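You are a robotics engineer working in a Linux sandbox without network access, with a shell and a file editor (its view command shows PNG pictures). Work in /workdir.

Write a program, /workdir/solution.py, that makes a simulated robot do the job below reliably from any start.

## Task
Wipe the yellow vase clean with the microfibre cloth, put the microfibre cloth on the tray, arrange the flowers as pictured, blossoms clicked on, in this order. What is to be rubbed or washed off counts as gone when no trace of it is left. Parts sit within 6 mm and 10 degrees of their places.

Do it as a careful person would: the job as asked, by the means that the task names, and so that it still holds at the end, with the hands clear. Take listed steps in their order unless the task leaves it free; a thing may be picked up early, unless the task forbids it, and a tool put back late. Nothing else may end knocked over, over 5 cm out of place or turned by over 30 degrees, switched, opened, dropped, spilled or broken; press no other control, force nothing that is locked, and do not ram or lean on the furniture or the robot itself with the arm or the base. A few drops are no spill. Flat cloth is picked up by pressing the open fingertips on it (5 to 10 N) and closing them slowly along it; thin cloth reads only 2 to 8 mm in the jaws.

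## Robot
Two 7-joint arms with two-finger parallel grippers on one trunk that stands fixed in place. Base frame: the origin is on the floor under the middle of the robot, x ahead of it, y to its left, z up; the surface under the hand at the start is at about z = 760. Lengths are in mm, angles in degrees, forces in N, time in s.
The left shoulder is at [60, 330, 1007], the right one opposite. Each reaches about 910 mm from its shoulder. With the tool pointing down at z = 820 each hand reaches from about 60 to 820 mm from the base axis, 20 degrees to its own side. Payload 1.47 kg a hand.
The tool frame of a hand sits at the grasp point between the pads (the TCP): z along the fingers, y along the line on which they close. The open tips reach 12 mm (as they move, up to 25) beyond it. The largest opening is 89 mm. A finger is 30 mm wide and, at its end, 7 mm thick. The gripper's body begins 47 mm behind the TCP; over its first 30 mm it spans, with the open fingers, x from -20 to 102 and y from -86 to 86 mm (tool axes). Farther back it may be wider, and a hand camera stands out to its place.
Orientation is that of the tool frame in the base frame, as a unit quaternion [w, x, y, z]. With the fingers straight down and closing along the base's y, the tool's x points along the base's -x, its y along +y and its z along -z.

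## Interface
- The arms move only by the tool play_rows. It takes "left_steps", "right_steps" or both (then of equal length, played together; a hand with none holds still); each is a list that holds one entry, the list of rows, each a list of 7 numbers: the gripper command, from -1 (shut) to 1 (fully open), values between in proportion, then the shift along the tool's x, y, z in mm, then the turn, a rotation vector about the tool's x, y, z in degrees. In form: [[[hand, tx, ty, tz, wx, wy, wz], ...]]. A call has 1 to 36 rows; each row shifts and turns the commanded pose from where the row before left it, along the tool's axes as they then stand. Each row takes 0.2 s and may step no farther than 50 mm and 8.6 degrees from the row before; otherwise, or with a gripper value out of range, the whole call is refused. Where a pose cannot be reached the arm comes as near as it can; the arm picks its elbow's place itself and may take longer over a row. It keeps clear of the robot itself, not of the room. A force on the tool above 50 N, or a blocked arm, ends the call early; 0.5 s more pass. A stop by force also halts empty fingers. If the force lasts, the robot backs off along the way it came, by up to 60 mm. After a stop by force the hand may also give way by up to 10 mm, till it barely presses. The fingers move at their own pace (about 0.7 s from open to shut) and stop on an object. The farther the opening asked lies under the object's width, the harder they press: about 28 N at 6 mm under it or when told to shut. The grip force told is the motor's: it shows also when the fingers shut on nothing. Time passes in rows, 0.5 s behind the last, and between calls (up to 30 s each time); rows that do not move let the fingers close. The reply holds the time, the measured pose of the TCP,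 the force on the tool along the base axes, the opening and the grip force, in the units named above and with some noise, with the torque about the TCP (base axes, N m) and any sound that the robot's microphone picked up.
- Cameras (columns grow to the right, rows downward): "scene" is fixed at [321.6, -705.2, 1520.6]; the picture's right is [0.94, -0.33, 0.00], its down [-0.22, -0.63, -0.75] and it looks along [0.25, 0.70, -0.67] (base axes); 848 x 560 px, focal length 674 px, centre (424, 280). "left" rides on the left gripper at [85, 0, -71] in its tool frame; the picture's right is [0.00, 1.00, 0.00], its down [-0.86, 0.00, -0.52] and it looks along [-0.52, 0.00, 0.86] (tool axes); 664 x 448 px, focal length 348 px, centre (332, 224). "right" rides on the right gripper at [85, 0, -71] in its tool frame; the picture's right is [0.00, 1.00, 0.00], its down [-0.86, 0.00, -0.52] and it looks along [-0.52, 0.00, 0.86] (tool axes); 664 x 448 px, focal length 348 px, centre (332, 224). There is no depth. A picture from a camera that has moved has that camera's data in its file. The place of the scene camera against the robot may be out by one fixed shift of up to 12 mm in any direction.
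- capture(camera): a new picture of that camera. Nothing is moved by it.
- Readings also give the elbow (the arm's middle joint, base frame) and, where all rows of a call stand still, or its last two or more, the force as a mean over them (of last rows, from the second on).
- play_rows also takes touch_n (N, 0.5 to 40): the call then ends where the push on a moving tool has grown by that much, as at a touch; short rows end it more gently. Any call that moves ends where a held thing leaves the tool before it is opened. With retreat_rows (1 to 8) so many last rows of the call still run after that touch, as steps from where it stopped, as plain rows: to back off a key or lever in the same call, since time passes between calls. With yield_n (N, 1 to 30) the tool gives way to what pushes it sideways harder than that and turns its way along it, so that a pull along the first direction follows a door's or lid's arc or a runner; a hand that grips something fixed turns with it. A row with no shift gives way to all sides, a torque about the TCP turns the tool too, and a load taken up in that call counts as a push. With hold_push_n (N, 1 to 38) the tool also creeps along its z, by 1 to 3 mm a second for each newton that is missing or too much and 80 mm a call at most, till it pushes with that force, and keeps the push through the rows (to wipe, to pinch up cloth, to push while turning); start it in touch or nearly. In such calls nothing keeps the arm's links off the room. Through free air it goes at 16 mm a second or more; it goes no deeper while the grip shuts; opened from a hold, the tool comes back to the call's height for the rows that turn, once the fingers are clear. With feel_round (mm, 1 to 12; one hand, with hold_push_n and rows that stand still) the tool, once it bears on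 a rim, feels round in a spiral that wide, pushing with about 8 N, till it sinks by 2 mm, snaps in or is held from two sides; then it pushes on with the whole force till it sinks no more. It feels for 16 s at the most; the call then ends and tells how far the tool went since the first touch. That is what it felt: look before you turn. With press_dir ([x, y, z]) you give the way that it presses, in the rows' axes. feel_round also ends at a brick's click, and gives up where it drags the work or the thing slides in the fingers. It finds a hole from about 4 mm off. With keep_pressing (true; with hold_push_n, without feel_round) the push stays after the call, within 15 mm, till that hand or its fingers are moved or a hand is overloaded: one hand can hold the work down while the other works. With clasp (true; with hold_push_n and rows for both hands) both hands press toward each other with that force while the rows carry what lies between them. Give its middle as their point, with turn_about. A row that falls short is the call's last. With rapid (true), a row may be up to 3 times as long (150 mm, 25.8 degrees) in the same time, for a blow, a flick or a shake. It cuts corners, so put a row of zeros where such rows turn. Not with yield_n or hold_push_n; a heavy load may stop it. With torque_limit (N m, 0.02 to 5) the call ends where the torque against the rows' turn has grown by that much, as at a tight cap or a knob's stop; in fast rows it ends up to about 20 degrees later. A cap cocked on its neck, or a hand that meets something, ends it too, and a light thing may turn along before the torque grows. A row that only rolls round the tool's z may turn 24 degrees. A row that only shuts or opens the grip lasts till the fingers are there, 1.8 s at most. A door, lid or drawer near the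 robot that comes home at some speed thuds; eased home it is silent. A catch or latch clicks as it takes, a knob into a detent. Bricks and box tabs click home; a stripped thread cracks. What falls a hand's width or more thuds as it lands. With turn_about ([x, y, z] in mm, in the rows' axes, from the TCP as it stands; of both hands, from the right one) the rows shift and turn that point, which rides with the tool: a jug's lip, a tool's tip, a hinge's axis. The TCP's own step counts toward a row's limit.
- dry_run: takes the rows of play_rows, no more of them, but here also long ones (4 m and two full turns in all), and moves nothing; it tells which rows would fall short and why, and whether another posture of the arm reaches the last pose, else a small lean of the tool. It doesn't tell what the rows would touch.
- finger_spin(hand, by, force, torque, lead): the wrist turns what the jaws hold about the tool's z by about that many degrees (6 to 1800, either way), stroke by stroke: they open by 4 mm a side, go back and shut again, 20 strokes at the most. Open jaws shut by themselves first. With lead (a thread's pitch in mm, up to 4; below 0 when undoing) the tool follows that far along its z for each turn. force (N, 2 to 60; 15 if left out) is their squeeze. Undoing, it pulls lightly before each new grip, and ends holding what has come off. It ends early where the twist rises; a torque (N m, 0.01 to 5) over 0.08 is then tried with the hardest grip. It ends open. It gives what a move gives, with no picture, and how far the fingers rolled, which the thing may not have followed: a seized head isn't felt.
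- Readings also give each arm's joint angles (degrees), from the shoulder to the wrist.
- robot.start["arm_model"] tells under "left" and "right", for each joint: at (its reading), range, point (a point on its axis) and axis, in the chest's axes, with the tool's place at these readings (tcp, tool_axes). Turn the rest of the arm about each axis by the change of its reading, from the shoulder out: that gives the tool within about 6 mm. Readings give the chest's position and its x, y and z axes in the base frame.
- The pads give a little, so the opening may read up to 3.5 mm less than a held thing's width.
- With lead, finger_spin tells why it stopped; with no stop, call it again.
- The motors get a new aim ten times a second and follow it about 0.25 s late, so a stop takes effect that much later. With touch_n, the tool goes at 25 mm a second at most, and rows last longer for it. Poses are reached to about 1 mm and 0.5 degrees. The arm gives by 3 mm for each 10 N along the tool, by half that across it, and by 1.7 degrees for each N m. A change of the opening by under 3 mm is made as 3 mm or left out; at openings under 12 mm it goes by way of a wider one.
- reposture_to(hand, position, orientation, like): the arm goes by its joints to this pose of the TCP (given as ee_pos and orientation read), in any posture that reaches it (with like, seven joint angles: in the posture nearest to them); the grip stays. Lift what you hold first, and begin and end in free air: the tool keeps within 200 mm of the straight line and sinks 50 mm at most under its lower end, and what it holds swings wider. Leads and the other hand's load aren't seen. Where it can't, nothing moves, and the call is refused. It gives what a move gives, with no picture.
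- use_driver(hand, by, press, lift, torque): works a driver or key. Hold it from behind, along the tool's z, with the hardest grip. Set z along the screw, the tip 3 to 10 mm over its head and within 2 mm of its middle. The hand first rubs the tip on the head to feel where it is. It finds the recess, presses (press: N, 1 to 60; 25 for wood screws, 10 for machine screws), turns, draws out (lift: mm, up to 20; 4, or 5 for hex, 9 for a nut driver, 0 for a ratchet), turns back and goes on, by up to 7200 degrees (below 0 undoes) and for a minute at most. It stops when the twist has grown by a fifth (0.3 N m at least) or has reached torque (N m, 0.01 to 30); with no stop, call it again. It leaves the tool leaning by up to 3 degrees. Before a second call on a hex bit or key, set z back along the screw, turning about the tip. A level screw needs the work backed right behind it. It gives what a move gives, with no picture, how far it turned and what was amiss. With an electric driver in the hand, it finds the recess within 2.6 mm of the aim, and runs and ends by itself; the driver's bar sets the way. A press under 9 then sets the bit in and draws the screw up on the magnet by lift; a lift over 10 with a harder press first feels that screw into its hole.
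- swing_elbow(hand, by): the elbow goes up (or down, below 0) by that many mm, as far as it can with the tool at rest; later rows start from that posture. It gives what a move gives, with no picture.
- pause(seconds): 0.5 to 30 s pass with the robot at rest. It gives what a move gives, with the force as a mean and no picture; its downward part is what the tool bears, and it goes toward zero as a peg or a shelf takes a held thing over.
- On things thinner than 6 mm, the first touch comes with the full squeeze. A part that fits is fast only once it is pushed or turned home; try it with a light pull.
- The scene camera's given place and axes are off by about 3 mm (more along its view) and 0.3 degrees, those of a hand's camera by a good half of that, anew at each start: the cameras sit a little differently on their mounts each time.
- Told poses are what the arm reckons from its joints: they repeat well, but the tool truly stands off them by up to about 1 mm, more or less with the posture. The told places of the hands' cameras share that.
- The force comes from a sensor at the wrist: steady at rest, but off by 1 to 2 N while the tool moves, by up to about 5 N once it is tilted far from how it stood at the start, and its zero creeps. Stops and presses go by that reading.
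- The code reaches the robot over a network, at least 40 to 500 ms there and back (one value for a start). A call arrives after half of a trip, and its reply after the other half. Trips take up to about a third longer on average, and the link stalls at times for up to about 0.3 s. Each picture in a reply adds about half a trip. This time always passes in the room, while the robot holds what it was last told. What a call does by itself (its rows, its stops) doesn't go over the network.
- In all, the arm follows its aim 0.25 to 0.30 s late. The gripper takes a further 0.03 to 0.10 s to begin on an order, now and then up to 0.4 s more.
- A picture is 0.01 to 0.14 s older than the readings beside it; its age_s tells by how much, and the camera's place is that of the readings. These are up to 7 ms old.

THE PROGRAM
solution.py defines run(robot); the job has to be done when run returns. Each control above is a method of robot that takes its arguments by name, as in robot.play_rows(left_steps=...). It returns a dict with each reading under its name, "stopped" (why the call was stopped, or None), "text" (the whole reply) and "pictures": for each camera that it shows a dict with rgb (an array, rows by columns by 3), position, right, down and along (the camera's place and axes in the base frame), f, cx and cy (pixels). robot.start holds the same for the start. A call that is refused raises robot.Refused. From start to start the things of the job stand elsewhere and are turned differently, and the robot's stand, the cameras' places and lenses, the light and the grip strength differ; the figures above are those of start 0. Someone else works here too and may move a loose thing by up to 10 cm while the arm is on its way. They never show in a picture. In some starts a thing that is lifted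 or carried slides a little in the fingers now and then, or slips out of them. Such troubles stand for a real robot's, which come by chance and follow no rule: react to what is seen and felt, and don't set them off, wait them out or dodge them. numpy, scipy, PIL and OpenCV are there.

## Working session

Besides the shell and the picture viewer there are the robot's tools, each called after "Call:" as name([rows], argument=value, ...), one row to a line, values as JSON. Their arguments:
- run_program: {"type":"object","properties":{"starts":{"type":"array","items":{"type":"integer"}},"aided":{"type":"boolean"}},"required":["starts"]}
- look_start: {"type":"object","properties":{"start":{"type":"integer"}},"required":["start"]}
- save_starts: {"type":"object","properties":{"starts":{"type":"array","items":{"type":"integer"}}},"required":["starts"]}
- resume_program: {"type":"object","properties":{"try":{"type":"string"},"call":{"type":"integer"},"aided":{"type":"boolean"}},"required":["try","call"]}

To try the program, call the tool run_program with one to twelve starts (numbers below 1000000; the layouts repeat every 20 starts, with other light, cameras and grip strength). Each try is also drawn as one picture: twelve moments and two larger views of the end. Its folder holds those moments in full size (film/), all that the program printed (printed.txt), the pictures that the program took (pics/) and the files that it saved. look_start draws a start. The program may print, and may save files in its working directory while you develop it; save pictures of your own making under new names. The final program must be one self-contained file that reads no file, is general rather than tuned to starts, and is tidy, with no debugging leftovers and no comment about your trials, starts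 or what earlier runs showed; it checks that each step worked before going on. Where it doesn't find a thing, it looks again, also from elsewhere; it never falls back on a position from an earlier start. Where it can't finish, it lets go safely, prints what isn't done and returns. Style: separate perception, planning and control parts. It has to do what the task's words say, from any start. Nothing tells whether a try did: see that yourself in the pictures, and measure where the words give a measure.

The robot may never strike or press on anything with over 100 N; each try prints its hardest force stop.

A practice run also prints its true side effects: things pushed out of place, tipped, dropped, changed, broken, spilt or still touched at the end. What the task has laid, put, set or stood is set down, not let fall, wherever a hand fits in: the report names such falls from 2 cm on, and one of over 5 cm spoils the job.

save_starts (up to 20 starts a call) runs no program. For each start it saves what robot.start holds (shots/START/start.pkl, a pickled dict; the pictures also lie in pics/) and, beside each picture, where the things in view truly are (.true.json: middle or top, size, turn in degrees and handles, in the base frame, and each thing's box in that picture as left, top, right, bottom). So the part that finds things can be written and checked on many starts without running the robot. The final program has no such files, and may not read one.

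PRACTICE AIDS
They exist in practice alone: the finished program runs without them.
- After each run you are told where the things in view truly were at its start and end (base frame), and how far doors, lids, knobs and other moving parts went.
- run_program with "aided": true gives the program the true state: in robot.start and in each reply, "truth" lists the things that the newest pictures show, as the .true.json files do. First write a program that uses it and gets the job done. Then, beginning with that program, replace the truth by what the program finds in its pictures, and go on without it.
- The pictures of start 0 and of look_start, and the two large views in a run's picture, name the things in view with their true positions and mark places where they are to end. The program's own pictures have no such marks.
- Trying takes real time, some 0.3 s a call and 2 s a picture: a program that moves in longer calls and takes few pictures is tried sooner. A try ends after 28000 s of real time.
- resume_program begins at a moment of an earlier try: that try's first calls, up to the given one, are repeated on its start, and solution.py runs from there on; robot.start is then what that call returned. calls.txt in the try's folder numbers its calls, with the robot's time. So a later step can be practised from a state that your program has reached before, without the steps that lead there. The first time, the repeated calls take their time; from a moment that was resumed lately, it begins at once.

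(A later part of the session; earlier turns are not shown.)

```bash
cd /workdir; cat src/e_scene.py
```

```text
# =============================================================================
# Planning: the scene
# =============================================================================
def box(place, centre, half):
    return place @ pose(centre), np.array(half, float)


def ground_obstacles(ground):
    """The stand, the tray with the bottle, the leaflet and the unseen corner behind the tray."""
    rods = [(carry(ground.stand, top * (1, 1, 0)), carry(ground.stand, top - drop * Z), radius)
            for tops, drop, radius in ((STAND_SOCKETS, 7, 11.0), (STAND_PEGS, 2, 4.0)) for top in tops]
    foot = origin(ground.bottle)
    rods += [(foot + 30 * Z, foot + 120 * Z, BOTTLE_RADIUS + 4), (foot + 160 * Z, foot + (BOTTLE_HEIGHT - 40) * Z, 55.0)]
    length, width, _ = TRAY_SIZE / 2
    slope = LEAFLET_FACE[2] - LEAFLET_FACE[1]
    face = ground.leaflet @ frame(LEAFLET_FACE.mean(0), slope, X)
    boxes = [box(ground.stand, (0, 0, 0), STAND_SIZE * (0.5, 0.5, 1) + (2, 2, 0)),
             box(ground.tray, (0, 0, 0), (length, width, TRAY_SIZE[2])),
             box(ground.tray, (2 - length, 0, 0), (5, width + 2, TRAY_RIM)),
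             box(ground.tray, (0, width - 2, 0), (length, 5, TRAY_RIM)),
             box(ground.tray, (length + 200, 0, 0), (205, 700, 450)),
             box(ground.tray, (length, width + 210, 0), (length - 20, 200, 450)),
             box(face, (5, 0, 0), (12, LEAFLET_FACE[1, 1] + 6, norm(slope) / 2 + 4)),
             box(ground.leaflet, (68, 0, 0), (32, LEAFLET_FACE[1, 1] + 6, LEAFLET_FACE[2, 2] + 4))]
    return Obstacles(rods, boxes)


def vase_obstacles(vase):
    foot = origin(vase)
    rim = foot + ring(31, VASE_HEIGHTS[-1] - 6, 8)
    return Obstacles([(foot + 40 * Z, foot + 52 * Z, 53.0), (foot + 60 * Z, foot + 105 * Z, 38.0)]
                     + [(a, b, 7.0) for a, b in zip(rim, np.roll(rim, 1, 0))])


def part_obstacles(parts, shrink=0.0):
    return Obstacles([(a, b, radius - shrink) for part in parts for a, b, radius in part.rods()], floor=0.0)


UNSEEN_TABLE = Obstacles(boxes=[(pose((700, 0, TABLE_Z)), np.array([480.0, 900.0, 270.0]))])


@dataclass
class Scene:
    """Where things are, as far as is known."""
    ground: Ground
    vase: np.ndarray
    cloth: np.ndarray = None
    loose: list = field(default_factory=list)
    holder: np.ndarray = None                     # its pose, once it sits in the vase
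    sprigs: dict = field(default_factory=dict)    # tube -> pose in the holder's frame
    blossoms: dict = field(default_factory=dict)  # tube -> pose in the sprig's frame

    def sprig(self, tube):
        return Part("sprig", self.holder @ self.sprigs[tube])

    def blossom(self, tube):
        return Part(blossom_colour(tube), self.sprig(tube).place @ self.blossoms[tube])

    def flowers(self):
        return [self.sprig(tube) for tube in self.sprigs] + [self.blossom(tube) for tube in self.blossoms]

    def mounted(self):
        return [] if self.holder is None else [Part("holder", self.holder), *self.flowers()]

    def steps_left(self):
        """Kinds and tubes of the parts still to be mounted, in the leaflet's order; the far left first."""
        tubes = list(range(len(HOLDER_MOUTHS)))
        if self.holder is not None:
            tubes[1:] = sorted(tubes[1:], key=lambda tube: -axis_of(self.holder @ HOLDER_MOUTHS[tube]) @ (1, 2, 0))
        return ([("holder", None)] * (self.holder is None)
                + [("sprig", tube) for tube in tubes if tube not in self.sprigs]
                + [(blossom_colour(tube), tube) for tube in tubes if tube not in self.blossoms])

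    def seats(self, kind, tube):
        """The poses in which a part is mounted, one for each way that it may be turned."""
        if kind == "holder":
            return pose(origin(self.vase) + HOLDER_SEAT * Z) @ turn(Z, HOLDER_YAW + np.arange(4) * 90.0)
        rolls = turn(Z, np.arange(0, 360, 15))
        if kind == "sprig":
            return self.holder @ HOLDER_MOUTHS[tube] @ pose(-SPRIG_SINKS * Z) @ rolls
        return self.sprig(tube).place @ pose(BUD_TOP * Z) @ rolls

    def fixed(self):
        """All obstacles but the loose parts."""
        return ground_obstacles(self.ground) + vase_obstacles(self.vase) + part_obstacles(self.mounted())

    def obstacles(self):
        found = self.fixed() + part_obstacles(self.loose)
        if self.cloth is not None:
            found += Obstacles(boxes=[(pose(self.cloth), np.array([CLOTH_RADIUS, CLOTH_RADIUS, 1.8 * CLOTH_HEIGHT]))])
        return found

    def spots_for(self, kind, step, around=None, radius=150.0):
        """Points on the surfaces where a loose part of that kind may be."""
        points = self.ground.open_spots(step, around, radius)
        return points if kind == "sprig" else points[self.fixed().distance(points + 14 * Z) > 1]

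    def covers(self, kind):
        """Convex pieces over what might be mistaken for a loose part of that kind."""
        pieces = [carry(self.ground.leaflet, LEAFLET_FACE), *part_pieces(self.mounted())]
        pieces += [carry(self.vase, piece) for piece in VASE_LOOK.pieces]
        if self.cloth is not None and kind not in BLOSSOM_LOOKS:
            pieces.append(self.cloth + rod(1.5 * CLOTH_RADIUS, 5, CLOTH_HEIGHT))
        return pieces


def blossom_colour(tube):
    return "pink" if tube else "white"


# =============================================================================
# Planning: grasps
# =============================================================================
@dataclass(frozen=True)
class Grip:
    """A way to hold a thing."""
    name: str
    use: str         # what the hand can do with the thing then: "mount" it, "pass" it on or only "rest" it
    opening: float   # with which the fingers come and go
    widths: tuple    # between which the shut fingers read if they hold it
    heights: tuple   # of the gripped spot on the thing's axis, the best first
    depths: tuple    # of the fingertips beyond that spot, the best first
    slack: tuple     # how far it may sit off in the fingers: across, between them, along its axis, and turns
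    cost: float = 0.0

    def reach(self):
        return finger_reach(np.mean(self.widths))

    def holds(self, azimuths, leans):
        """Tool poses that come down on the thing's axis, leaning with the camera on the lower side."""
        tools = pose(self.heights[0] * Z) @ turn(Z, azimuths) @ turn(Y, leans) @ turn(X, 180)
        return backed(tools, self.reach() - self.depths[0] + np.abs(leans) / 12 * (self.name == "bud"))


BY_TUBE = Grip("tube", "mount", 36, (9, 17), (50,), (9,), (2.5, 1.5, 1.5, 1, 4, 5))
BY_PETALS = Grip("petals", "mount", 50, (22, 39), (PETAL_HEIGHT,), (11,), (2.5, 1.5, 1.0, 3, 5, 8))
BY_BUD = Grip("bud", "mount", 30, (7.5, 14), (107,), (5,), (2.5, 1.5, 1.2, 1, 5, 0))
BY_STEM = Grip("stem", "pass", 22, (2, 8), (26, 18, 33, 10), (8, 6, 4.5, 3, 1.5), (2.5, 1.5, 3, 1.5, 6, 0), 1.5)
BY_LEAVES = Grip("leaves", "pass", 52, (3, 42), (70,), (12, 9, 6), (4, 4, 4, 10, 10, 0), 3.5)
BY_HEAD = Grip("head", "rest", 20, (4, 14), (114, 118), (8, 6, 4), (3, 2, 3, 3, 10, 0), 6.0)
BY_SIDES = Grip("sides", "rest", 50, (9, 39), (22, 16), (10, 7, 4), (3, 3, 3, 8, 8, 10), 4.0)
BY_FOLD = Grip("fold", "rest", 60, (2.5, 35), (), (), ())
BLOSSOM_GRIPS = (BY_PETALS, BY_SIDES, replace(BY_SIDES, opening=43, cost=5.5))
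# The grips for each kind of part: first the one from its top, then ever less handy ones from any side.
GRIPS = {"holder": (BY_TUBE,), "pink": BLOSSOM_GRIPS, "white": BLOSSOM_GRIPS,
         "sprig": (BY_BUD, BY_STEM, replace(BY_STEM, opening=14, cost=2.5), BY_LEAVES, BY_HEAD)}
LEAN_COSTS = {"tube": {-20: 0.6, -10: 0.2, 0: 0.0, 10: 0.15, 20: 0.5},
              "petals": {0: 0.1, 10: 0.0, 20: 0.2, 30: 0.7, 40: 1.5},
              "bud": {0: 0.0, 10: 0.3, 20: 0.9}}
HOVER = 60.0        # the hand waits so far behind a grasp
RISES = {"holder": 70.0, "sprig": 75.0, "pink": 32.0, "white": 32.0}  # a held part waits so far over its seat
DETOUR_COST = 4.5   # of setting a part down and taking it anew
PARKS = {"left": (170, 580, 1150), "right": (170, -580, 1150)}


@dataclass
class Held:
    """A thing in a hand, with its pose in the tool frame."""
    part: Part
    grip: Grip

    def hand(self):
        return np.vstack([hand_balls(np.mean(self.grip.widths)), self.part.balls()])

    def hand_up(self):
        """The turn about the part's axis that brings the hand to the part's x side."""
        return turn(Z, -azimuth_of((0.3, 0, -1) @ self.part.place[:3, :3]))


@dataclass
class Plan:
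    """A tool pose, the joint angles from which the hand comes to it, and what that costs."""
    side: str
    tool: np.ndarray
    joints: np.ndarray
    cost: float
    grip: Grip = None
    part: Part = None
    lean: float = 0.0


def fingers_gap(obstacles, hand, tools):
    fingers = hand[:2 * FINGER_BALLS]
    return obstacles.clearance(carry(tools, fingers[:, :3]), fingers[:, 3])


def cheapest(plans):
    return min((plan for plan in plans if plan), key=lambda plan: plan.cost, default=None)


def axial_grasps(part, grip):
    """Tool poses that take the part from its top, with their leans and costs."""
    steps = {"tube": np.arange(45, 360, 90), "petals": np.arange(0, 360, 18), "bud": np.arange(0, 360, 20)}
    azimuths, leans = grid(steps[grip.name], list(LEAN_COSTS[grip.name]))
    costs = np.array([LEAN_COSTS[grip.name][lean] for lean in leans])
    if grip is BY_PETALS:  # three petals on the pads hold better than two
        costs += 0.8 * (azimuths % 36 == 0)
    return part.place @ grip.holds(azimuths, leans), leans, costs


def side_grasps(part, grip, clear):
    """Tool poses that take the part from above as it lies, each as good as the test clear allows, and their costs."""
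    axis, sprig = axis_of(part.place), part.kind == "sprig"
    azimuths, leans, spins = grid(np.arange(0, 360, 30), np.arange(0, 76, 15) if sprig else (0, 20, 40),
                                  np.arange(0, 360, 180 if sprig else 30))
    fingers = -heading(azimuths, 90 - leans)
    ways = frame(np.zeros(3), fingers, axis if sprig else heading(azimuth_of(axis))) @ turn(Z, spins)
    costs = leans / 90 + (np.abs(fingers @ axis) / 2 if sprig else 0.5 * np.sin(np.radians(spins)) ** 2)
    kept = ((leans > 0) | (azimuths == 0)) & ((np.abs(fingers @ axis) < 0.52) | (not sprig))
    shifts = [(0, 0)] + [(7, 0), (-7, 0), (0, 2), (0, -2)] * (not sprig)
    spot, depth, shift = np.array(grid(*(range(len(v)) for v in (grip.heights, grip.depths, shifts))), int)
    offsets = np.column_stack([np.array(shifts)[shift], np.array(grip.depths)[depth] - grip.reach()])
    tools = pose(carry(part.place, along(*grip.heights))[spot]) @ ways[kept, None] @ pose(offsets)
    extra = np.where(clear(tools), 0.06 * spot ** 2 + 0.08 * depth ** 2 + 0.4 * (shift > 0), np.inf)
    if not sprig:  # a blossom can only be stood up if no part of the hand is then under its foot
        hand = hand_balls(grip.opening)
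        extra += 3 * ((carry(inverse(part.place) @ tools, hand[:, :3])[..., 2] - hand[:, 3]).min(-1) < 2.5)
    best = (np.arange(len(tools)), extra.argmin(1))
    return tools[best], costs[kept] + extra[best]


def parked(kinematics, side):
    """Joint angles at which the arm is out of the way."""
    return kinematics.solve(frame(PARKS[side], -Z, np.subtract(PARKS[side], kinematics.points[0]))[None])[0][0]


def opposite(side):
    return SIDES[1 - SIDES.index(side)]


class Planner:
    """Chooses hands, grasps and postures in the scene; joints holds each arm's present angles."""

    def __init__(self, scene, kinematics, joints):
        self.scene, self.kinematics, self.joints = scene, kinematics, joints
        self.parks = {side: self.arm_obstacles(side, parked(kinematics[side], side), hand_balls(FULL_OPENING), 15)
                      for side in SIDES}

    def arm_obstacles(self, side, joints, hand, margin=0.0):
        centres, radii = self.kinematics[side].balls(joints, hand)
        return ball_obstacles(centres.reshape(-1, 3), np.tile(radii + margin, len(centres)))

    def rate(self, side, hand, obstacles, stages, least_gap, costs):
        """Joint angles at the first stage and full costs of the candidates that pass through the stages."""
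        joints, full = np.zeros((len(costs), 7)), np.full(len(costs), np.inf)
        worth = np.flatnonzero(np.isfinite(costs))
        reach = Reach(self.kinematics[side], hand, obstacles)
        joints[worth], strain = reach.rate([stage[worth] for stage in stages], least_gap)
        worth, strain = worth[np.isfinite(strain)], strain[np.isfinite(strain)]
        if len(worth):
            room = replace(reach, obstacles=obstacles + self.parks[opposite(side)]).gap(joints[worth])
            full[worth] = (costs[worth] + strain + norm(joints[worth] - self.joints[side]) / 400
                           + np.where(room < least_gap, np.inf, np.clip(1 - room / 20, 0, 1) ** 2))
        return joints, full

    def choose(self, side, hand, obstacles, stages, least_gap, costs):
        """The plan for the cheapest candidate's last stage, or None."""
        joints, costs = self.rate(side, hand, obstacles, stages, least_gap, costs)
        if not np.isfinite(costs).any():
            return None
        best = costs.argmin()
        return Plan(side, stages[-1][best], joints[best], costs[best])

    @staticmethod
    def tightness(hand, obstacles, tools, wanted=10.0):
        """A cost for coming near the rods among the obstacles."""
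        gaps = Obstacles(obstacles.rods, floor=0.0).clearance(carry(tools, hand[:, :3]), hand[:, 3])
        return 1.5 * np.clip(1 - gaps / wanted, 0, None) ** 2

    def put(self, side, held, tube):
        """How the hand mounts what it holds."""
        kind, place = held.part.kind, held.part.place
        seats = self.scene.seats(kind, tube)
        tools, way = seats @ inverse(place), axis_of(seats[0]) * RISES[kind]
        hand, obstacles = hand_balls(held.grip.opening), self.scene.obstacles()
        joint = carry(seats[0], SPRIG_SINKS * Z * (kind == "sprig"))
        sight = np.linspace(joint, carry(shifted(tools, way / 2), origin(CAMERA_IN_TOOL)), 12)[2:]
        others = [part for part in self.scene.flowers() if norm(carry(part.place, BUD_TOP * Z) - joint) > 10]
        costs = np.clip(1 - part_obstacles(others).distance(sight).min(0) / 8, 0, 2) / 2
        costs += self.tightness(hand, part_obstacles(self.scene.flowers()), tools)
        stages = [shifted(tools, way), backed(tools, 40), shifted(tools, way / 2), tools]
        return self.choose(side, hand, obstacles, stages, 2.0, costs)

    def lean_costs(self, side, kind, tube):
        """For each lean of a grasp from the top, what it costs to mount the part with that hand."""
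        grip, costs = GRIPS[kind][0], {}
        for lean in LEAN_COSTS[grip.name]:
            plan = self.put(side, Held(Part(kind, inverse(grip.holds(45.0, lean))), grip), tube)
            costs[lean] = plan.cost if plan else np.inf
        return costs

    def pick(self, parts, tube):
        """Which of the parts to take for the tube, with which hand and how."""
        kind, best = parts[0].kind, None
        sequels = {side: self.lean_costs(side, kind, tube) for side in SIDES}
        for grip in GRIPS[kind]:
            if best is None or best.cost > grip.cost + 1:
                best = cheapest([best, *(plan for part in parts for plan in self._picks(part, grip, sequels))])
        return best

    def _picks(self, part, grip, sequels):
        others, fixed = [other for other in self.scene.loose if other is not part], self.scene.fixed()
        obstacles = fixed + part_obstacles([part]) + part_obstacles(others, shrink=3.0)
        hand, shut = hand_balls(grip.opening), hand_balls(np.mean(grip.widths))

        def clear(tools):
            return ((fingers_gap(obstacles.near(part.middle(), 160), hand, tools) > 1.2)
                    & (fingers_gap(fixed.near(part.middle(), 160), shut, tools) > 0.2))

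        if grip.use == "mount":
            tools, leans, costs = axial_grasps(part, grip)
            costs = np.where(clear(tools), costs, np.inf)
            onward = {side: np.array([sequels[side][lean] for lean in leans]) for side in SIDES}
        else:
            tools, costs = side_grasps(part, grip, clear)
            onward = {side: min(sequels[opposite(side)].values()) if grip.use == "pass" else 1.0 for side in SIDES}
        balls = part.balls()
        buried = part_obstacles(others).clearance(balls[:, :3] + along(12, 24)[:, None], balls[:, 3]).min() < -4
        costs = (costs + grip.cost + 1.5 * buried + 4 * max(SURE - part.score, 0)
                 + self.tightness(hand, fixed + part_obstacles(others), tools))
        stages = [backed(tools, HOVER), shifted(tools, lift_of(part)), backed(tools, 20), tools]
        for side in SIDES:
            extra = np.minimum(onward[side], np.inf if grip is BY_BUD else DETOUR_COST)
            plan = self.choose(side, hand, obstacles, stages, 1.2, costs + extra)
            yield plan and replace(plan, grip=grip, part=part)

    def rest(self, side, held):
        """Where to set down what the hand holds, so that either hand can take it from there."""
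        obstacles, ground, kind = self.scene.obstacles(), self.scene.ground, held.part.kind
        points = ground.open_spots(30, margin=55.0)
        points = points[(points[:, 2] == TABLE_Z) & (ground.height(points, 40) == TABLE_Z)]
        room = Obstacles(obstacles.rods, obstacles.boxes, 0.0).distance(points + 15 * Z)
        costs = np.clip(1 - room / 75, 0, None) * 4 + np.where(room < 28, np.inf, 0)
        for kinematics in self.kinematics.values():
            tools = frame(points + 40 * Z, -Z, kinematics.points[0] - points)
            joints, reached = kinematics.solve(tools)
            costs += np.where(reached, kinematics.strain(joints), 3)
        best = np.argsort(costs)[:12]
        azimuths, elevations = grid(np.arange(0, 360, 30), (10, 22, 36))
        ways, extra = turn(Z, np.arange(0, 360, 20)), np.zeros(18)
        if kind == "sprig":
            ways = frame(3 * Z - 55 * heading(azimuths), heading(azimuths, elevations), Z) @ held.hand_up()
            extra = elevations / 12
        elif held.grip.use == "rest":  # a blossom that cannot be stood up is laid where there is more room
            ways = np.vstack([ways, pose(3 * Z) @ tipped(np.arange(120, 241, 30)) @ held.hand_up()])
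            extra = np.append(extra, np.full(5, 5.0))
        places = turned(points[best], ways)
        tools, balls = places @ inverse(held.part.place), Part(kind, pose()).balls()
        room = Obstacles(obstacles.rods, obstacles.boxes, 0.0).clearance(carry(places, balls[:, :3]), balls[:, 3])
        costs = np.add.outer(costs[best], extra).ravel() + np.where(room < 8, np.inf, 0)
        stages = [shifted(tools, HOVER * Z), backed(tools, 40), tools]
        return self.choose(side, hand_balls(held.grip.opening), obstacles, stages, 1.0, costs)

    def handover(self, side, held, tube):
        """Plans for the hand that shows the sprig and for the other one, which takes its bud; or None."""
        other, obstacles = opposite(side), self.scene.obstacles()
        lean_costs = {lean: cost + LEAN_COSTS["bud"][lean]
                      for lean, cost in self.lean_costs(other, "sprig", tube).items()}
        lean = min(lean_costs, key=lean_costs.get)
        if np.isinf(lean_costs[lean]):
            return None
        toward = np.sign(self.kinematics[other].points[0, 1])
        x, y, z, azimuths, elevations = grid(np.arange(280, 600, 70), np.arange(-280, 281, 80), (860, 930, 1010),
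                                             toward * np.array([60, 90, 120]), (30, 55))
        places = (frame(np.stack([x, y, z], 1), heading(azimuths, elevations), Z)
                  @ held.hand_up() @ pose(-PART_MIDDLES["sprig"] * Z))
        over_table = carry(inverse(self.scene.ground.table), origin(places))[:, :2].min(1) > 70
        tools = places @ inverse(held.part.place)
        joints, costs = self.rate(side, held.hand(), obstacles, [tools, backed(tools, HOVER)], 25,
                                  np.where(over_table, (z - 860) / 200, np.inf))
        hand, holds = hand_balls(BY_BUD.opening), BY_BUD.holds(np.arange(0, 360, 30), lean)
        found = []
        for i in np.argsort(costs)[:min(40, np.isfinite(costs).sum())]:
            giver, grasps = self.arm_obstacles(side, joints[i], hand_balls(held.grip.opening)), places[i] @ holds
            plan = self.choose(other, hand, obstacles + giver,
                               [backed(grasps, HOVER), backed(grasps, 30), grasps], 12,
                               costs[i] + self.tightness(hand, obstacles, grasps, 50))
            if plan:
                found.append((Plan(side, tools[i], joints[i], costs[i]), replace(plan, lean=lean)))
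            if len(found) == 8:
                break
        return min(found, key=lambda pair: pair[1].cost, default=None)

    def view(self, side, hand, target, azimuth, elevation, distance):
        """How the hand's camera gets to see the target from about that direction and distance."""
        turns, tilts, steps, rolls = grid((0, -15, 15, -35, 35), (0, 15), (0, 60), np.arange(0, 360, 30))
        out = heading(azimuth + turns, np.minimum(elevation + tilts, 90))
        cameras = frame(target + (distance + steps)[:, None] * out, -out, heading(azimuth + 90)) @ turn(Z, rolls)
        tools = cameras @ inverse(CAMERA_IN_TOOL)
        costs = (np.abs(turns) + tilts) / 30 + steps / 100 + angle_between(axis_of(tools), -Z) / 60
        return self.choose(side, hand, self.scene.obstacles(), [tools], 25, costs)

    def cloth(self, side, points):
        """How to pinch the cloth at, or lay it on, the first of the points that is in reach."""
        azimuths, leans, order = grid(np.arange(0, 360, 15), (0, -8, 8, -16, 16), range(len(points)))
        tips = points[order.astype(int)] + 14 * Z
        tools = backed(pose(tips) @ turn(Z, azimuths) @ turn(Y, leans) @ turn(X, 180), finger_reach(BY_FOLD.opening))
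        hand, obstacles = hand_balls(BY_FOLD.opening), self.scene.fixed() + part_obstacles(self.scene.loose)
        costs = np.abs(leans) / 10 + order / 2 + self.tightness(hand, obstacles, tools, 35)
        return self.choose(side, hand, obstacles, [shifted(tools, height * Z) for height in (130, 60, 0)], 4, costs)

    def rim(self, side, turning=0.0, others=Obstacles()):
        """How the hand takes the vase by its rim, to hold it or to turn it by so much."""
        azimuths, leans = grid(np.arange(0, 360, 15), (0, -12, 12, -24, 24))
        top, hand = pose(origin(self.scene.vase) + (VASE_HEIGHTS[-1] - 1) * Z), hand_balls(FULL_OPENING)
        tools = [top @ turn(Z, azimuths + swing) @ turn(Y, leans) @ turn(X, 180)
                 for swing in np.linspace(0, turning, int(abs(turning) / 20) + 2)]
        obstacles = ground_obstacles(self.scene.ground) + part_obstacles(self.scene.loose) + others
        costs = np.abs(leans) / 20 + 2 * self.tightness(hand, others, tools[0], 50)
        return self.choose(side, hand, obstacles, [backed(tools[0], HOVER), *tools, *tools[-2::-1]], 15, costs)

    def wipe(self, mark):
        """The plan for the hand that holds the vase, that for the one that wipes, and its strokes."""
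        foot, found, hand = origin(self.scene.vase), [], hand_balls(12)
        clear = ground_obstacles(self.scene.ground) + part_obstacles(self.scene.loose)
        for side in SIDES:
            if not self.cloth(side, self.scene.cloth[None]):
                continue
            toward = np.sign(self.kinematics[side].points[0, 1])
            facings, tilts, ways = grid([mark.azimuth, *toward * np.arange(60, 151, 10)], (26, 38), (1, -1))
            wipe = Wipe(foot, mark, facings, tilts, ways)
            stages = [wipe.ready(), *(wipe.tool(turn, height, 15) for turn, height in wipe.corners())]
            pad = carry(wipe.tool(0, mark.height, 20), finger_reach(12) * Z) * (1, 1, 0) + (TABLE_Z + 30) * Z
            costs = (np.abs(wrap(facings - 100 * toward)) / 50 + (facings != mark.azimuth) + (tilts - 26) / 30
                     + np.clip(1 - part_obstacles(self.scene.loose).distance(pad) / 70, 0, 1)
                     + self.tightness(hand, clear, stages[1], 25))
            joints, costs = self.rate(side, hand, clear, stages, 5, costs)
            for i in np.argsort(costs)[:min(6, np.isfinite(costs).sum())]:
                postures = self.kinematics[side].follow(np.tile(joints[i], (3, 1)), np.array(stages)[(0, 4, 5), i], 10)
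                hold = self.rim(opposite(side), 0.0, self.arm_obstacles(side, postures[0], hand))
                if hold:
                    found.append((costs[i] + hold.cost / 2, hold, Plan(side, stages[0][i], joints[i], costs[i]),
                                  Wipe(foot, mark, facings[i], tilts[i], ways[i])))
        if not found:
            raise Trouble("the mark cannot be reached")
        return min(found, key=lambda entry: entry[0])[1:]


@dataclass
class Wipe:
    """Tool poses for wiping a mark on a vase that is turned so that the mark faces a given way."""
    foot: np.ndarray
    mark: Mark
    facing: float
    tilt: float  # of the fingers below the level
    way: float   # 1 or -1: the side on which the camera rides

    def tool(self, turn, height, offset):
        """The pose with the fingertips so far off the wall, at a height and so far round from the mark."""
        around, fingers = self.facing + turn, -heading(self.facing + 0.7 * turn, self.tilt)
        tips = self.foot + height * Z + vase_radius(height) * heading(around) + offset * heading(around, 15)
        return backed(frame(tips, fingers, np.cross(Z, fingers) * np.expand_dims(self.way, -1)), finger_reach(12))

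    def ready(self):
        return shifted(self.tool(0, self.mark.height, 80), 30 * Z)

    def corners(self):
        low, high = self.heights()[[0, -1]]
        return [(-self.sweep(), low), (0, low), (self.sweep(), low), (self.sweep(), high), (-self.sweep(), high)]

    def sweep(self):
        return np.clip(self.mark.sweep, 12, 24)

    def heights(self):
        rise = max(self.mark.rise + 3, 18)
        return np.linspace(max(self.mark.height - rise, 45), min(self.mark.height + rise, 104), 4)

    def strokes(self, shares, offset):
        """Up and down strokes at these shares of the mark's half width."""
        heights = [*self.heights(), *self.heights()[-2::-1]]
        return [self.tool(share * self.sweep(), height, offset) for share in shares for height in heights]


def lift_of(part):
    """The way along which a part comes free: a standing sprig is drawn out along its stem."""
    standing = part.kind == "sprig" and axis_of(part.place)[2] > 0.8
    return HOVER * (axis_of(part.place) if standing else Z)
```

```bash
cd /workdir; cat src/f_arm.py src/g_cell.py
```

```text
# =============================================================================
# Control: one arm
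# =============================================================================
class Arm:
    """Moves one arm and keeps its readings."""

    def __init__(self, robot, side):
        self.robot, self.side = robot, side
        self.kinematics = Kinematics(robot.start, side)
        self.partner, self.held, self.parked = None, None, False
        self.command = 1.0
        self._read(robot.start)
        self.aim = self.refuge = self.tool  # the commanded pose, and the last one in free air

    def _read(self, reply):
        w, x, y, z = reply[f"{self.side}_orientation"]
        self.tool = pose(reply[f"{self.side}_ee_pos"], Rotation.from_quat([x, y, z, w]).as_matrix())
        self.joints = np.array(reply[f"{self.side}_joint angles"], float)
        self.opening = float(reply[f"{self.side}_grip_width"])
        self.heard, self.stopped = str(reply.get("heard") or ""), reply.get("stopped")
        if self.stopped:  # after a stop, the rows of both hands go on from where they stand
            self.aim, self.partner.aim = self.tool, self.partner.tool
        if self.held and self.opening < self.held.grip.widths[0]:
            kind, self.held = self.held.part.kind, None
            raise Lost(f"the {kind} has slipped out of the {self.side} hand")

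    def hand(self):
        return self.held.hand() if self.held else hand_balls(self.opening)

    def balls(self):
        centres, radii = self.kinematics.balls(self.joints, self.hand())
        return centres[0], radii

    def load(self):
        """The held part where it is now."""
        return Part(self.held.part.kind, self.tool @ self.held.part.place)

    def play(self, rows, **options):
        """Play the rows; tells whether they ran to their end."""
        for i in range(0, len(rows), 36):
            steps = [[float(value) for value in row] for row in rows[i:i + 36]]
            self._read(self.robot.play_rows(**{f"{self.side}_steps": [steps]}, **options))
            if self.stopped:
                return False
        return True

    def move(self, *goals, step=45.0, opening=None, **options):
        """Go through the tool poses in straight lines; tells whether nothing stopped the hand."""
        if opening is not None:
            self.command = min(1.0, 2 * opening / FULL_OPENING - 1)
        rows = []
        for goal in goals:
            count = max(norm(origin(goal) - origin(self.aim)) / step, norm(turn_between(self.aim, goal)) / 8.4)
            way = blend(self.aim, goal, max(1, math.ceil(count)))
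            rows += [[self.command, *origin(inverse(a) @ b), *turn_between(a, b)] for a, b in zip(way, way[1:])]
            self.aim = goal
        return self.play(rows, **options)

    def error(self, goal):
        return norm(origin(goal) - origin(self.tool)) + 2 * norm(turn_between(self.tool, goal))

    def go(self, *goals, **options):
        """Move through free air and make sure of arriving."""
        if not self.move(*goals, **options):
            raise Trouble(f"the {self.side} hand was stopped: {self.stopped}")
        if self.error(goals[-1]) > 3.5:
            self.aim = self.tool
            self.move(goals[-1], step=15)
            if self.error(goals[-1]) > 6:
                self.aim = self.tool
                raise Trouble(f"the {self.side} hand does not arrive")

    def touch(self, goal, force, step=4.0):
        """Creep toward the goal; tells whether the hand met something on the way."""
        start = self.aim
        if self.move(goal, step=step, touch_n=force):
            return False
        way = unit(origin(goal) - origin(start))
        self.aim = pose(origin(start) + way * dot(way, origin(self.tool) - origin(start)), goal[:3, :3])
        return True

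    def grip(self, opening):
        """Set the opening; 0 shuts the fingers with full force."""
        self.move(self.aim, opening=opening)
        return self.opening

    def seize(self, part, grip):
        """Shut the fingers on the part and make sure that they hold something of its width."""
        if not grip.widths[0] <= self.grip(0) <= grip.widths[1]:
            width = self.opening
            self.grip(grip.opening)
            raise Trouble(f"the {self.side} hand shut to {width:.1f} mm on the {part.kind}'s {grip.name}")
        self.held = Held(Part(part.kind, inverse(self.tool) @ part.place), grip)

    def release(self):
        """Open the fingers; gives the part where it was let go."""
        part, opening, self.held = self.load(), self.held.grip.opening, None
        self.grip(opening)
        return part

    def press(self, force, direction, rows=3):
        """Push with that force in a direction of the base frame."""
        self.play([[self.command, 0, 0, 0, 0, 0, 0]] * rows, hold_push_n=force,
                  press_dir=(unit(direction) @ self.tool[:3, :3]).tolist())
        self.aim = self.tool

    def swing(self, goal, splits=3):
        """Go to the joint angles along the straight line in joint space."""
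        way = origin(self.kinematics.forward(np.linspace(self.joints, goal, 9))[0])
        bulge = norm(way - np.linspace(way[0], way[-1], 9)).max()
        sag = min(way[0, 2], way[-1, 2]) - way[:, 2].min()
        tool = self.kinematics.forward(goal)[0][0]
        if splits == 0 or (bulge < 120 and sag < 25):
            x, y, z, w = Rotation.from_matrix(tool[:3, :3]).as_quat().tolist()
            try:
                reply = self.robot.reposture_to(hand=self.side, position=origin(tool).tolist(),
                                                orientation=[w, x, y, z], like=goal.tolist())
            except self.robot.Refused:
                if splits == 0:
                    return self.go(tool)
            else:
                self.aim = self.refuge = tool
                self._read(reply)
                if self.stopped or self.error(tool) > 15:
                    self.aim = self.refuge = self.tool
                    raise Trouble(f"the {self.side} arm was stopped: {self.stopped}")
                return None
        self.swing((self.joints + goal) / 2, splits - 1)
        return self.swing(goal, splits - 1)


# =============================================================================
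# Control: both arms in the scene
# =============================================================================
# Where each hand's camera stands for a survey, and the spot of the table that it looks at.
SURVEY = {"left": [((400, 300), (350, 280)), ((640, 260), (670, 270)), ((620, 40), (620, 40)), ((380, 60), (310, 60))],
          "right": [((340, -120), (280, -120)), ((580, -130), (580, -130)), ((570, -340), (570, -340)),
                    ((340, -340), (290, -370))]}
SURVEY_HEIGHT = 1200.0


class Cell:
    """Gets the arms about the table and keeps the scene up to date."""

    def __init__(self, robot):
        self.robot, self.scene, self.surveys = robot, None, 0
        self.arms = {side: Arm(robot, side) for side in SIDES}
        self.arms["left"].partner, self.arms["right"].partner = self.arms["right"], self.arms["left"]

    def planner(self):
        return Planner(self.scene, {side: arm.kinematics for side, arm in self.arms.items()},
                       {side: arm.joints for side, arm in self.arms.items()})

    def reach(self, arm):
        things = self.scene.obstacles() if self.scene else UNSEEN_TABLE
        return Reach(arm.kinematics, arm.hand(), things + ball_obstacles(*arm.partner.balls()))

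    def travel(self, arm, joints):
        arm.parked = False
        for stop in self.reach(arm).path(arm.joints, joints, 25):
            arm.swing(stop)

    def park(self, arm):
        if not arm.parked:
            self.travel(arm, parked(arm.kinematics, arm.side))
            arm.parked = True

    def call(self, side):
        """The arm of that side, with the other one out of its way."""
        self.park(self.arms[side].partner)
        return self.arms[side]

    def look(self, arm, target=None):
        """A view from the hand, without its fingers and without the other arm where that is before the target."""
        picture = self.robot.capture(camera=arm.side)["pictures"][arm.side]
        centres, radii = arm.partner.balls()
        depths = (centres - picture["position"]) @ picture["along"]
        limit = np.inf if target is None else (target - picture["position"]) @ picture["along"]
        balls = np.column_stack([centres, radii])[(depths > radii) & (depths < limit)]
        return View(picture, [carry(arm.tool, piece) for piece in finger_pieces(arm.opening)] + ball_pieces(balls))

    def peek(self, arm, target, spread, centred=False):
        """Views of the target from either side of where the hand waits, each with its tool pose."""
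        reach, here, seen = self.reach(arm), arm.aim, []
        least = min(12.0, reach.gap(arm.joints)[0] - 1)
        ahead = (carry(inverse(here), target)[0] - 5) * centred
        for way in (1, -1):
            sideways, back, along_x = grid(way * np.array([spread, 0.6 * spread]), (0, 25, 60), (ahead, ahead / 2, 0))
            tools = here @ pose(np.stack([along_x, sideways, -back], 1))
            stages = [shifted(here, share * (origin(tools) - origin(here))) for share in (0.35, 0.7, 1)]
            feasible = np.isfinite(reach.rate(stages, least, arm.joints)[1])
            if feasible.any():
                arm.go(*[here] * bool(seen), tools[feasible.argmax()])
                seen.append((self.look(arm, target), arm.tool))
        arm.go(here)
        seen.append((self.look(arm, target), arm.tool))
        return seen

    def regard(self, target, azimuth, elevation=55.0, distance=230.0):
        """A view of the target from about that direction, with the hand that gets there best; or None."""
        plan = cheapest(self.planner().view(side, arm.hand(), target, azimuth, elevation, distance)
                        for side, arm in self.arms.items())
        if plan is None:
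            return None
        arm = self.call(plan.side)
        self.travel(arm, plan.joints)
        return self.look(arm, target)

    def overview(self):
        """Views of the whole table from above; each time from somewhere else."""
        shift, views = 55 * heading(130.0 * self.surveys) * (self.surveys > 0), []
        self.surveys += 1
        for side, stations in SURVEY.items():
            arm = self.call(side)
            for station, spot in stations:
                position = shift + (*station, SURVEY_HEIGHT)
                ahead = unit((position - arm.kinematics.points[0]) * (1, 1, 0)) + X
                sight = np.array([*spot, TABLE_Z]) + shift - position
                tools = shifted(frame(position, sight, np.cross(sight, ahead)) @ inverse(CAMERA_IN_TOOL), along(0, 40))
                joints, strain = self.reach(arm).rate([tools], 20)
                if np.isfinite(strain).any():
                    self.travel(arm, joints[np.isfinite(strain).argmax()])
                    views.append(self.look(arm))
        return views

    def survey(self):
        """Look over the table and find all that is not mounted yet."""
        views = self.overview()
        scene = self.scene or Scene(Ground.find(views), None)
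        if scene.holder is None:
            scene.vase, score = find_vase(views)
            if score < FAINT:
                raise Trouble("the vase is not seen")
        else:
            self._follow_posy(views)
        scene.cloth, scene.loose, self.scene = find_cloth(views)[0], [], scene
        kinds = [kind for kind, _ in scene.steps_left()]
        for kind in dict.fromkeys(kinds):
            found = find_parts(blanked(views, scene.covers(kind)), kind, scene.spots_for(kind, 4),
                               kinds.count(kind) + (kind != "holder"))
            scene.loose += map(scene.ground.settle, found)
            views = blanked(views, part_pieces(found[:kinds.count(kind)]))

    def _follow_posy(self, views):
        """Find the vase by the holder that sits in it."""
        scene = self.scene
        found = find_parts(views, "holder", spots(4, origin(scene.vase), 130) + HOLDER_SEAT * Z, 1)
        shift = (origin(found[0].place) - origin(scene.holder)) * (1, 1, 0) if found else np.zeros(3)
        if norm(shift) > 8 and found[0].score > CLEAR:
            scene.vase, scene.holder = shifted(scene.vase, shift), shifted(scene.holder, shift)

    def relocate(self, views, part):
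        """Find the loose part anew in close views, at its place or nearby."""
        scene = self.scene
        others = [other for other in scene.loose if other is not part and other.score > CLEAR
                  and norm(other.middle() - part.middle()) > 15]
        views = blanked(views, scene.covers(part.kind) + part_pieces(others))
        found = [refit_part(views, part)]
        for radius in (24, 132):
            found += find_parts(views, part.kind, scene.spots_for(part.kind, 3, part.middle(), radius), 1)
            best = max(found, key=lambda candidate: candidate.score)
            if best.score > CLEAR:
                part.place, part.score = scene.ground.settle(best).place, best.score
                return views
        scene.loose.remove(part)
        raise (Lost if part.score > CLEAR else Trouble)(f"the {part.kind} is not where it was seen")

    @staticmethod
    def withdraw(arm):
        """Draw the hand back to where it last was in free air."""
        if arm.error(arm.refuge) > 5:
            arm.aim = arm.tool
            arm.move(arm.refuge, step=20, opening=None if arm.held else max(arm.opening, 14))
```

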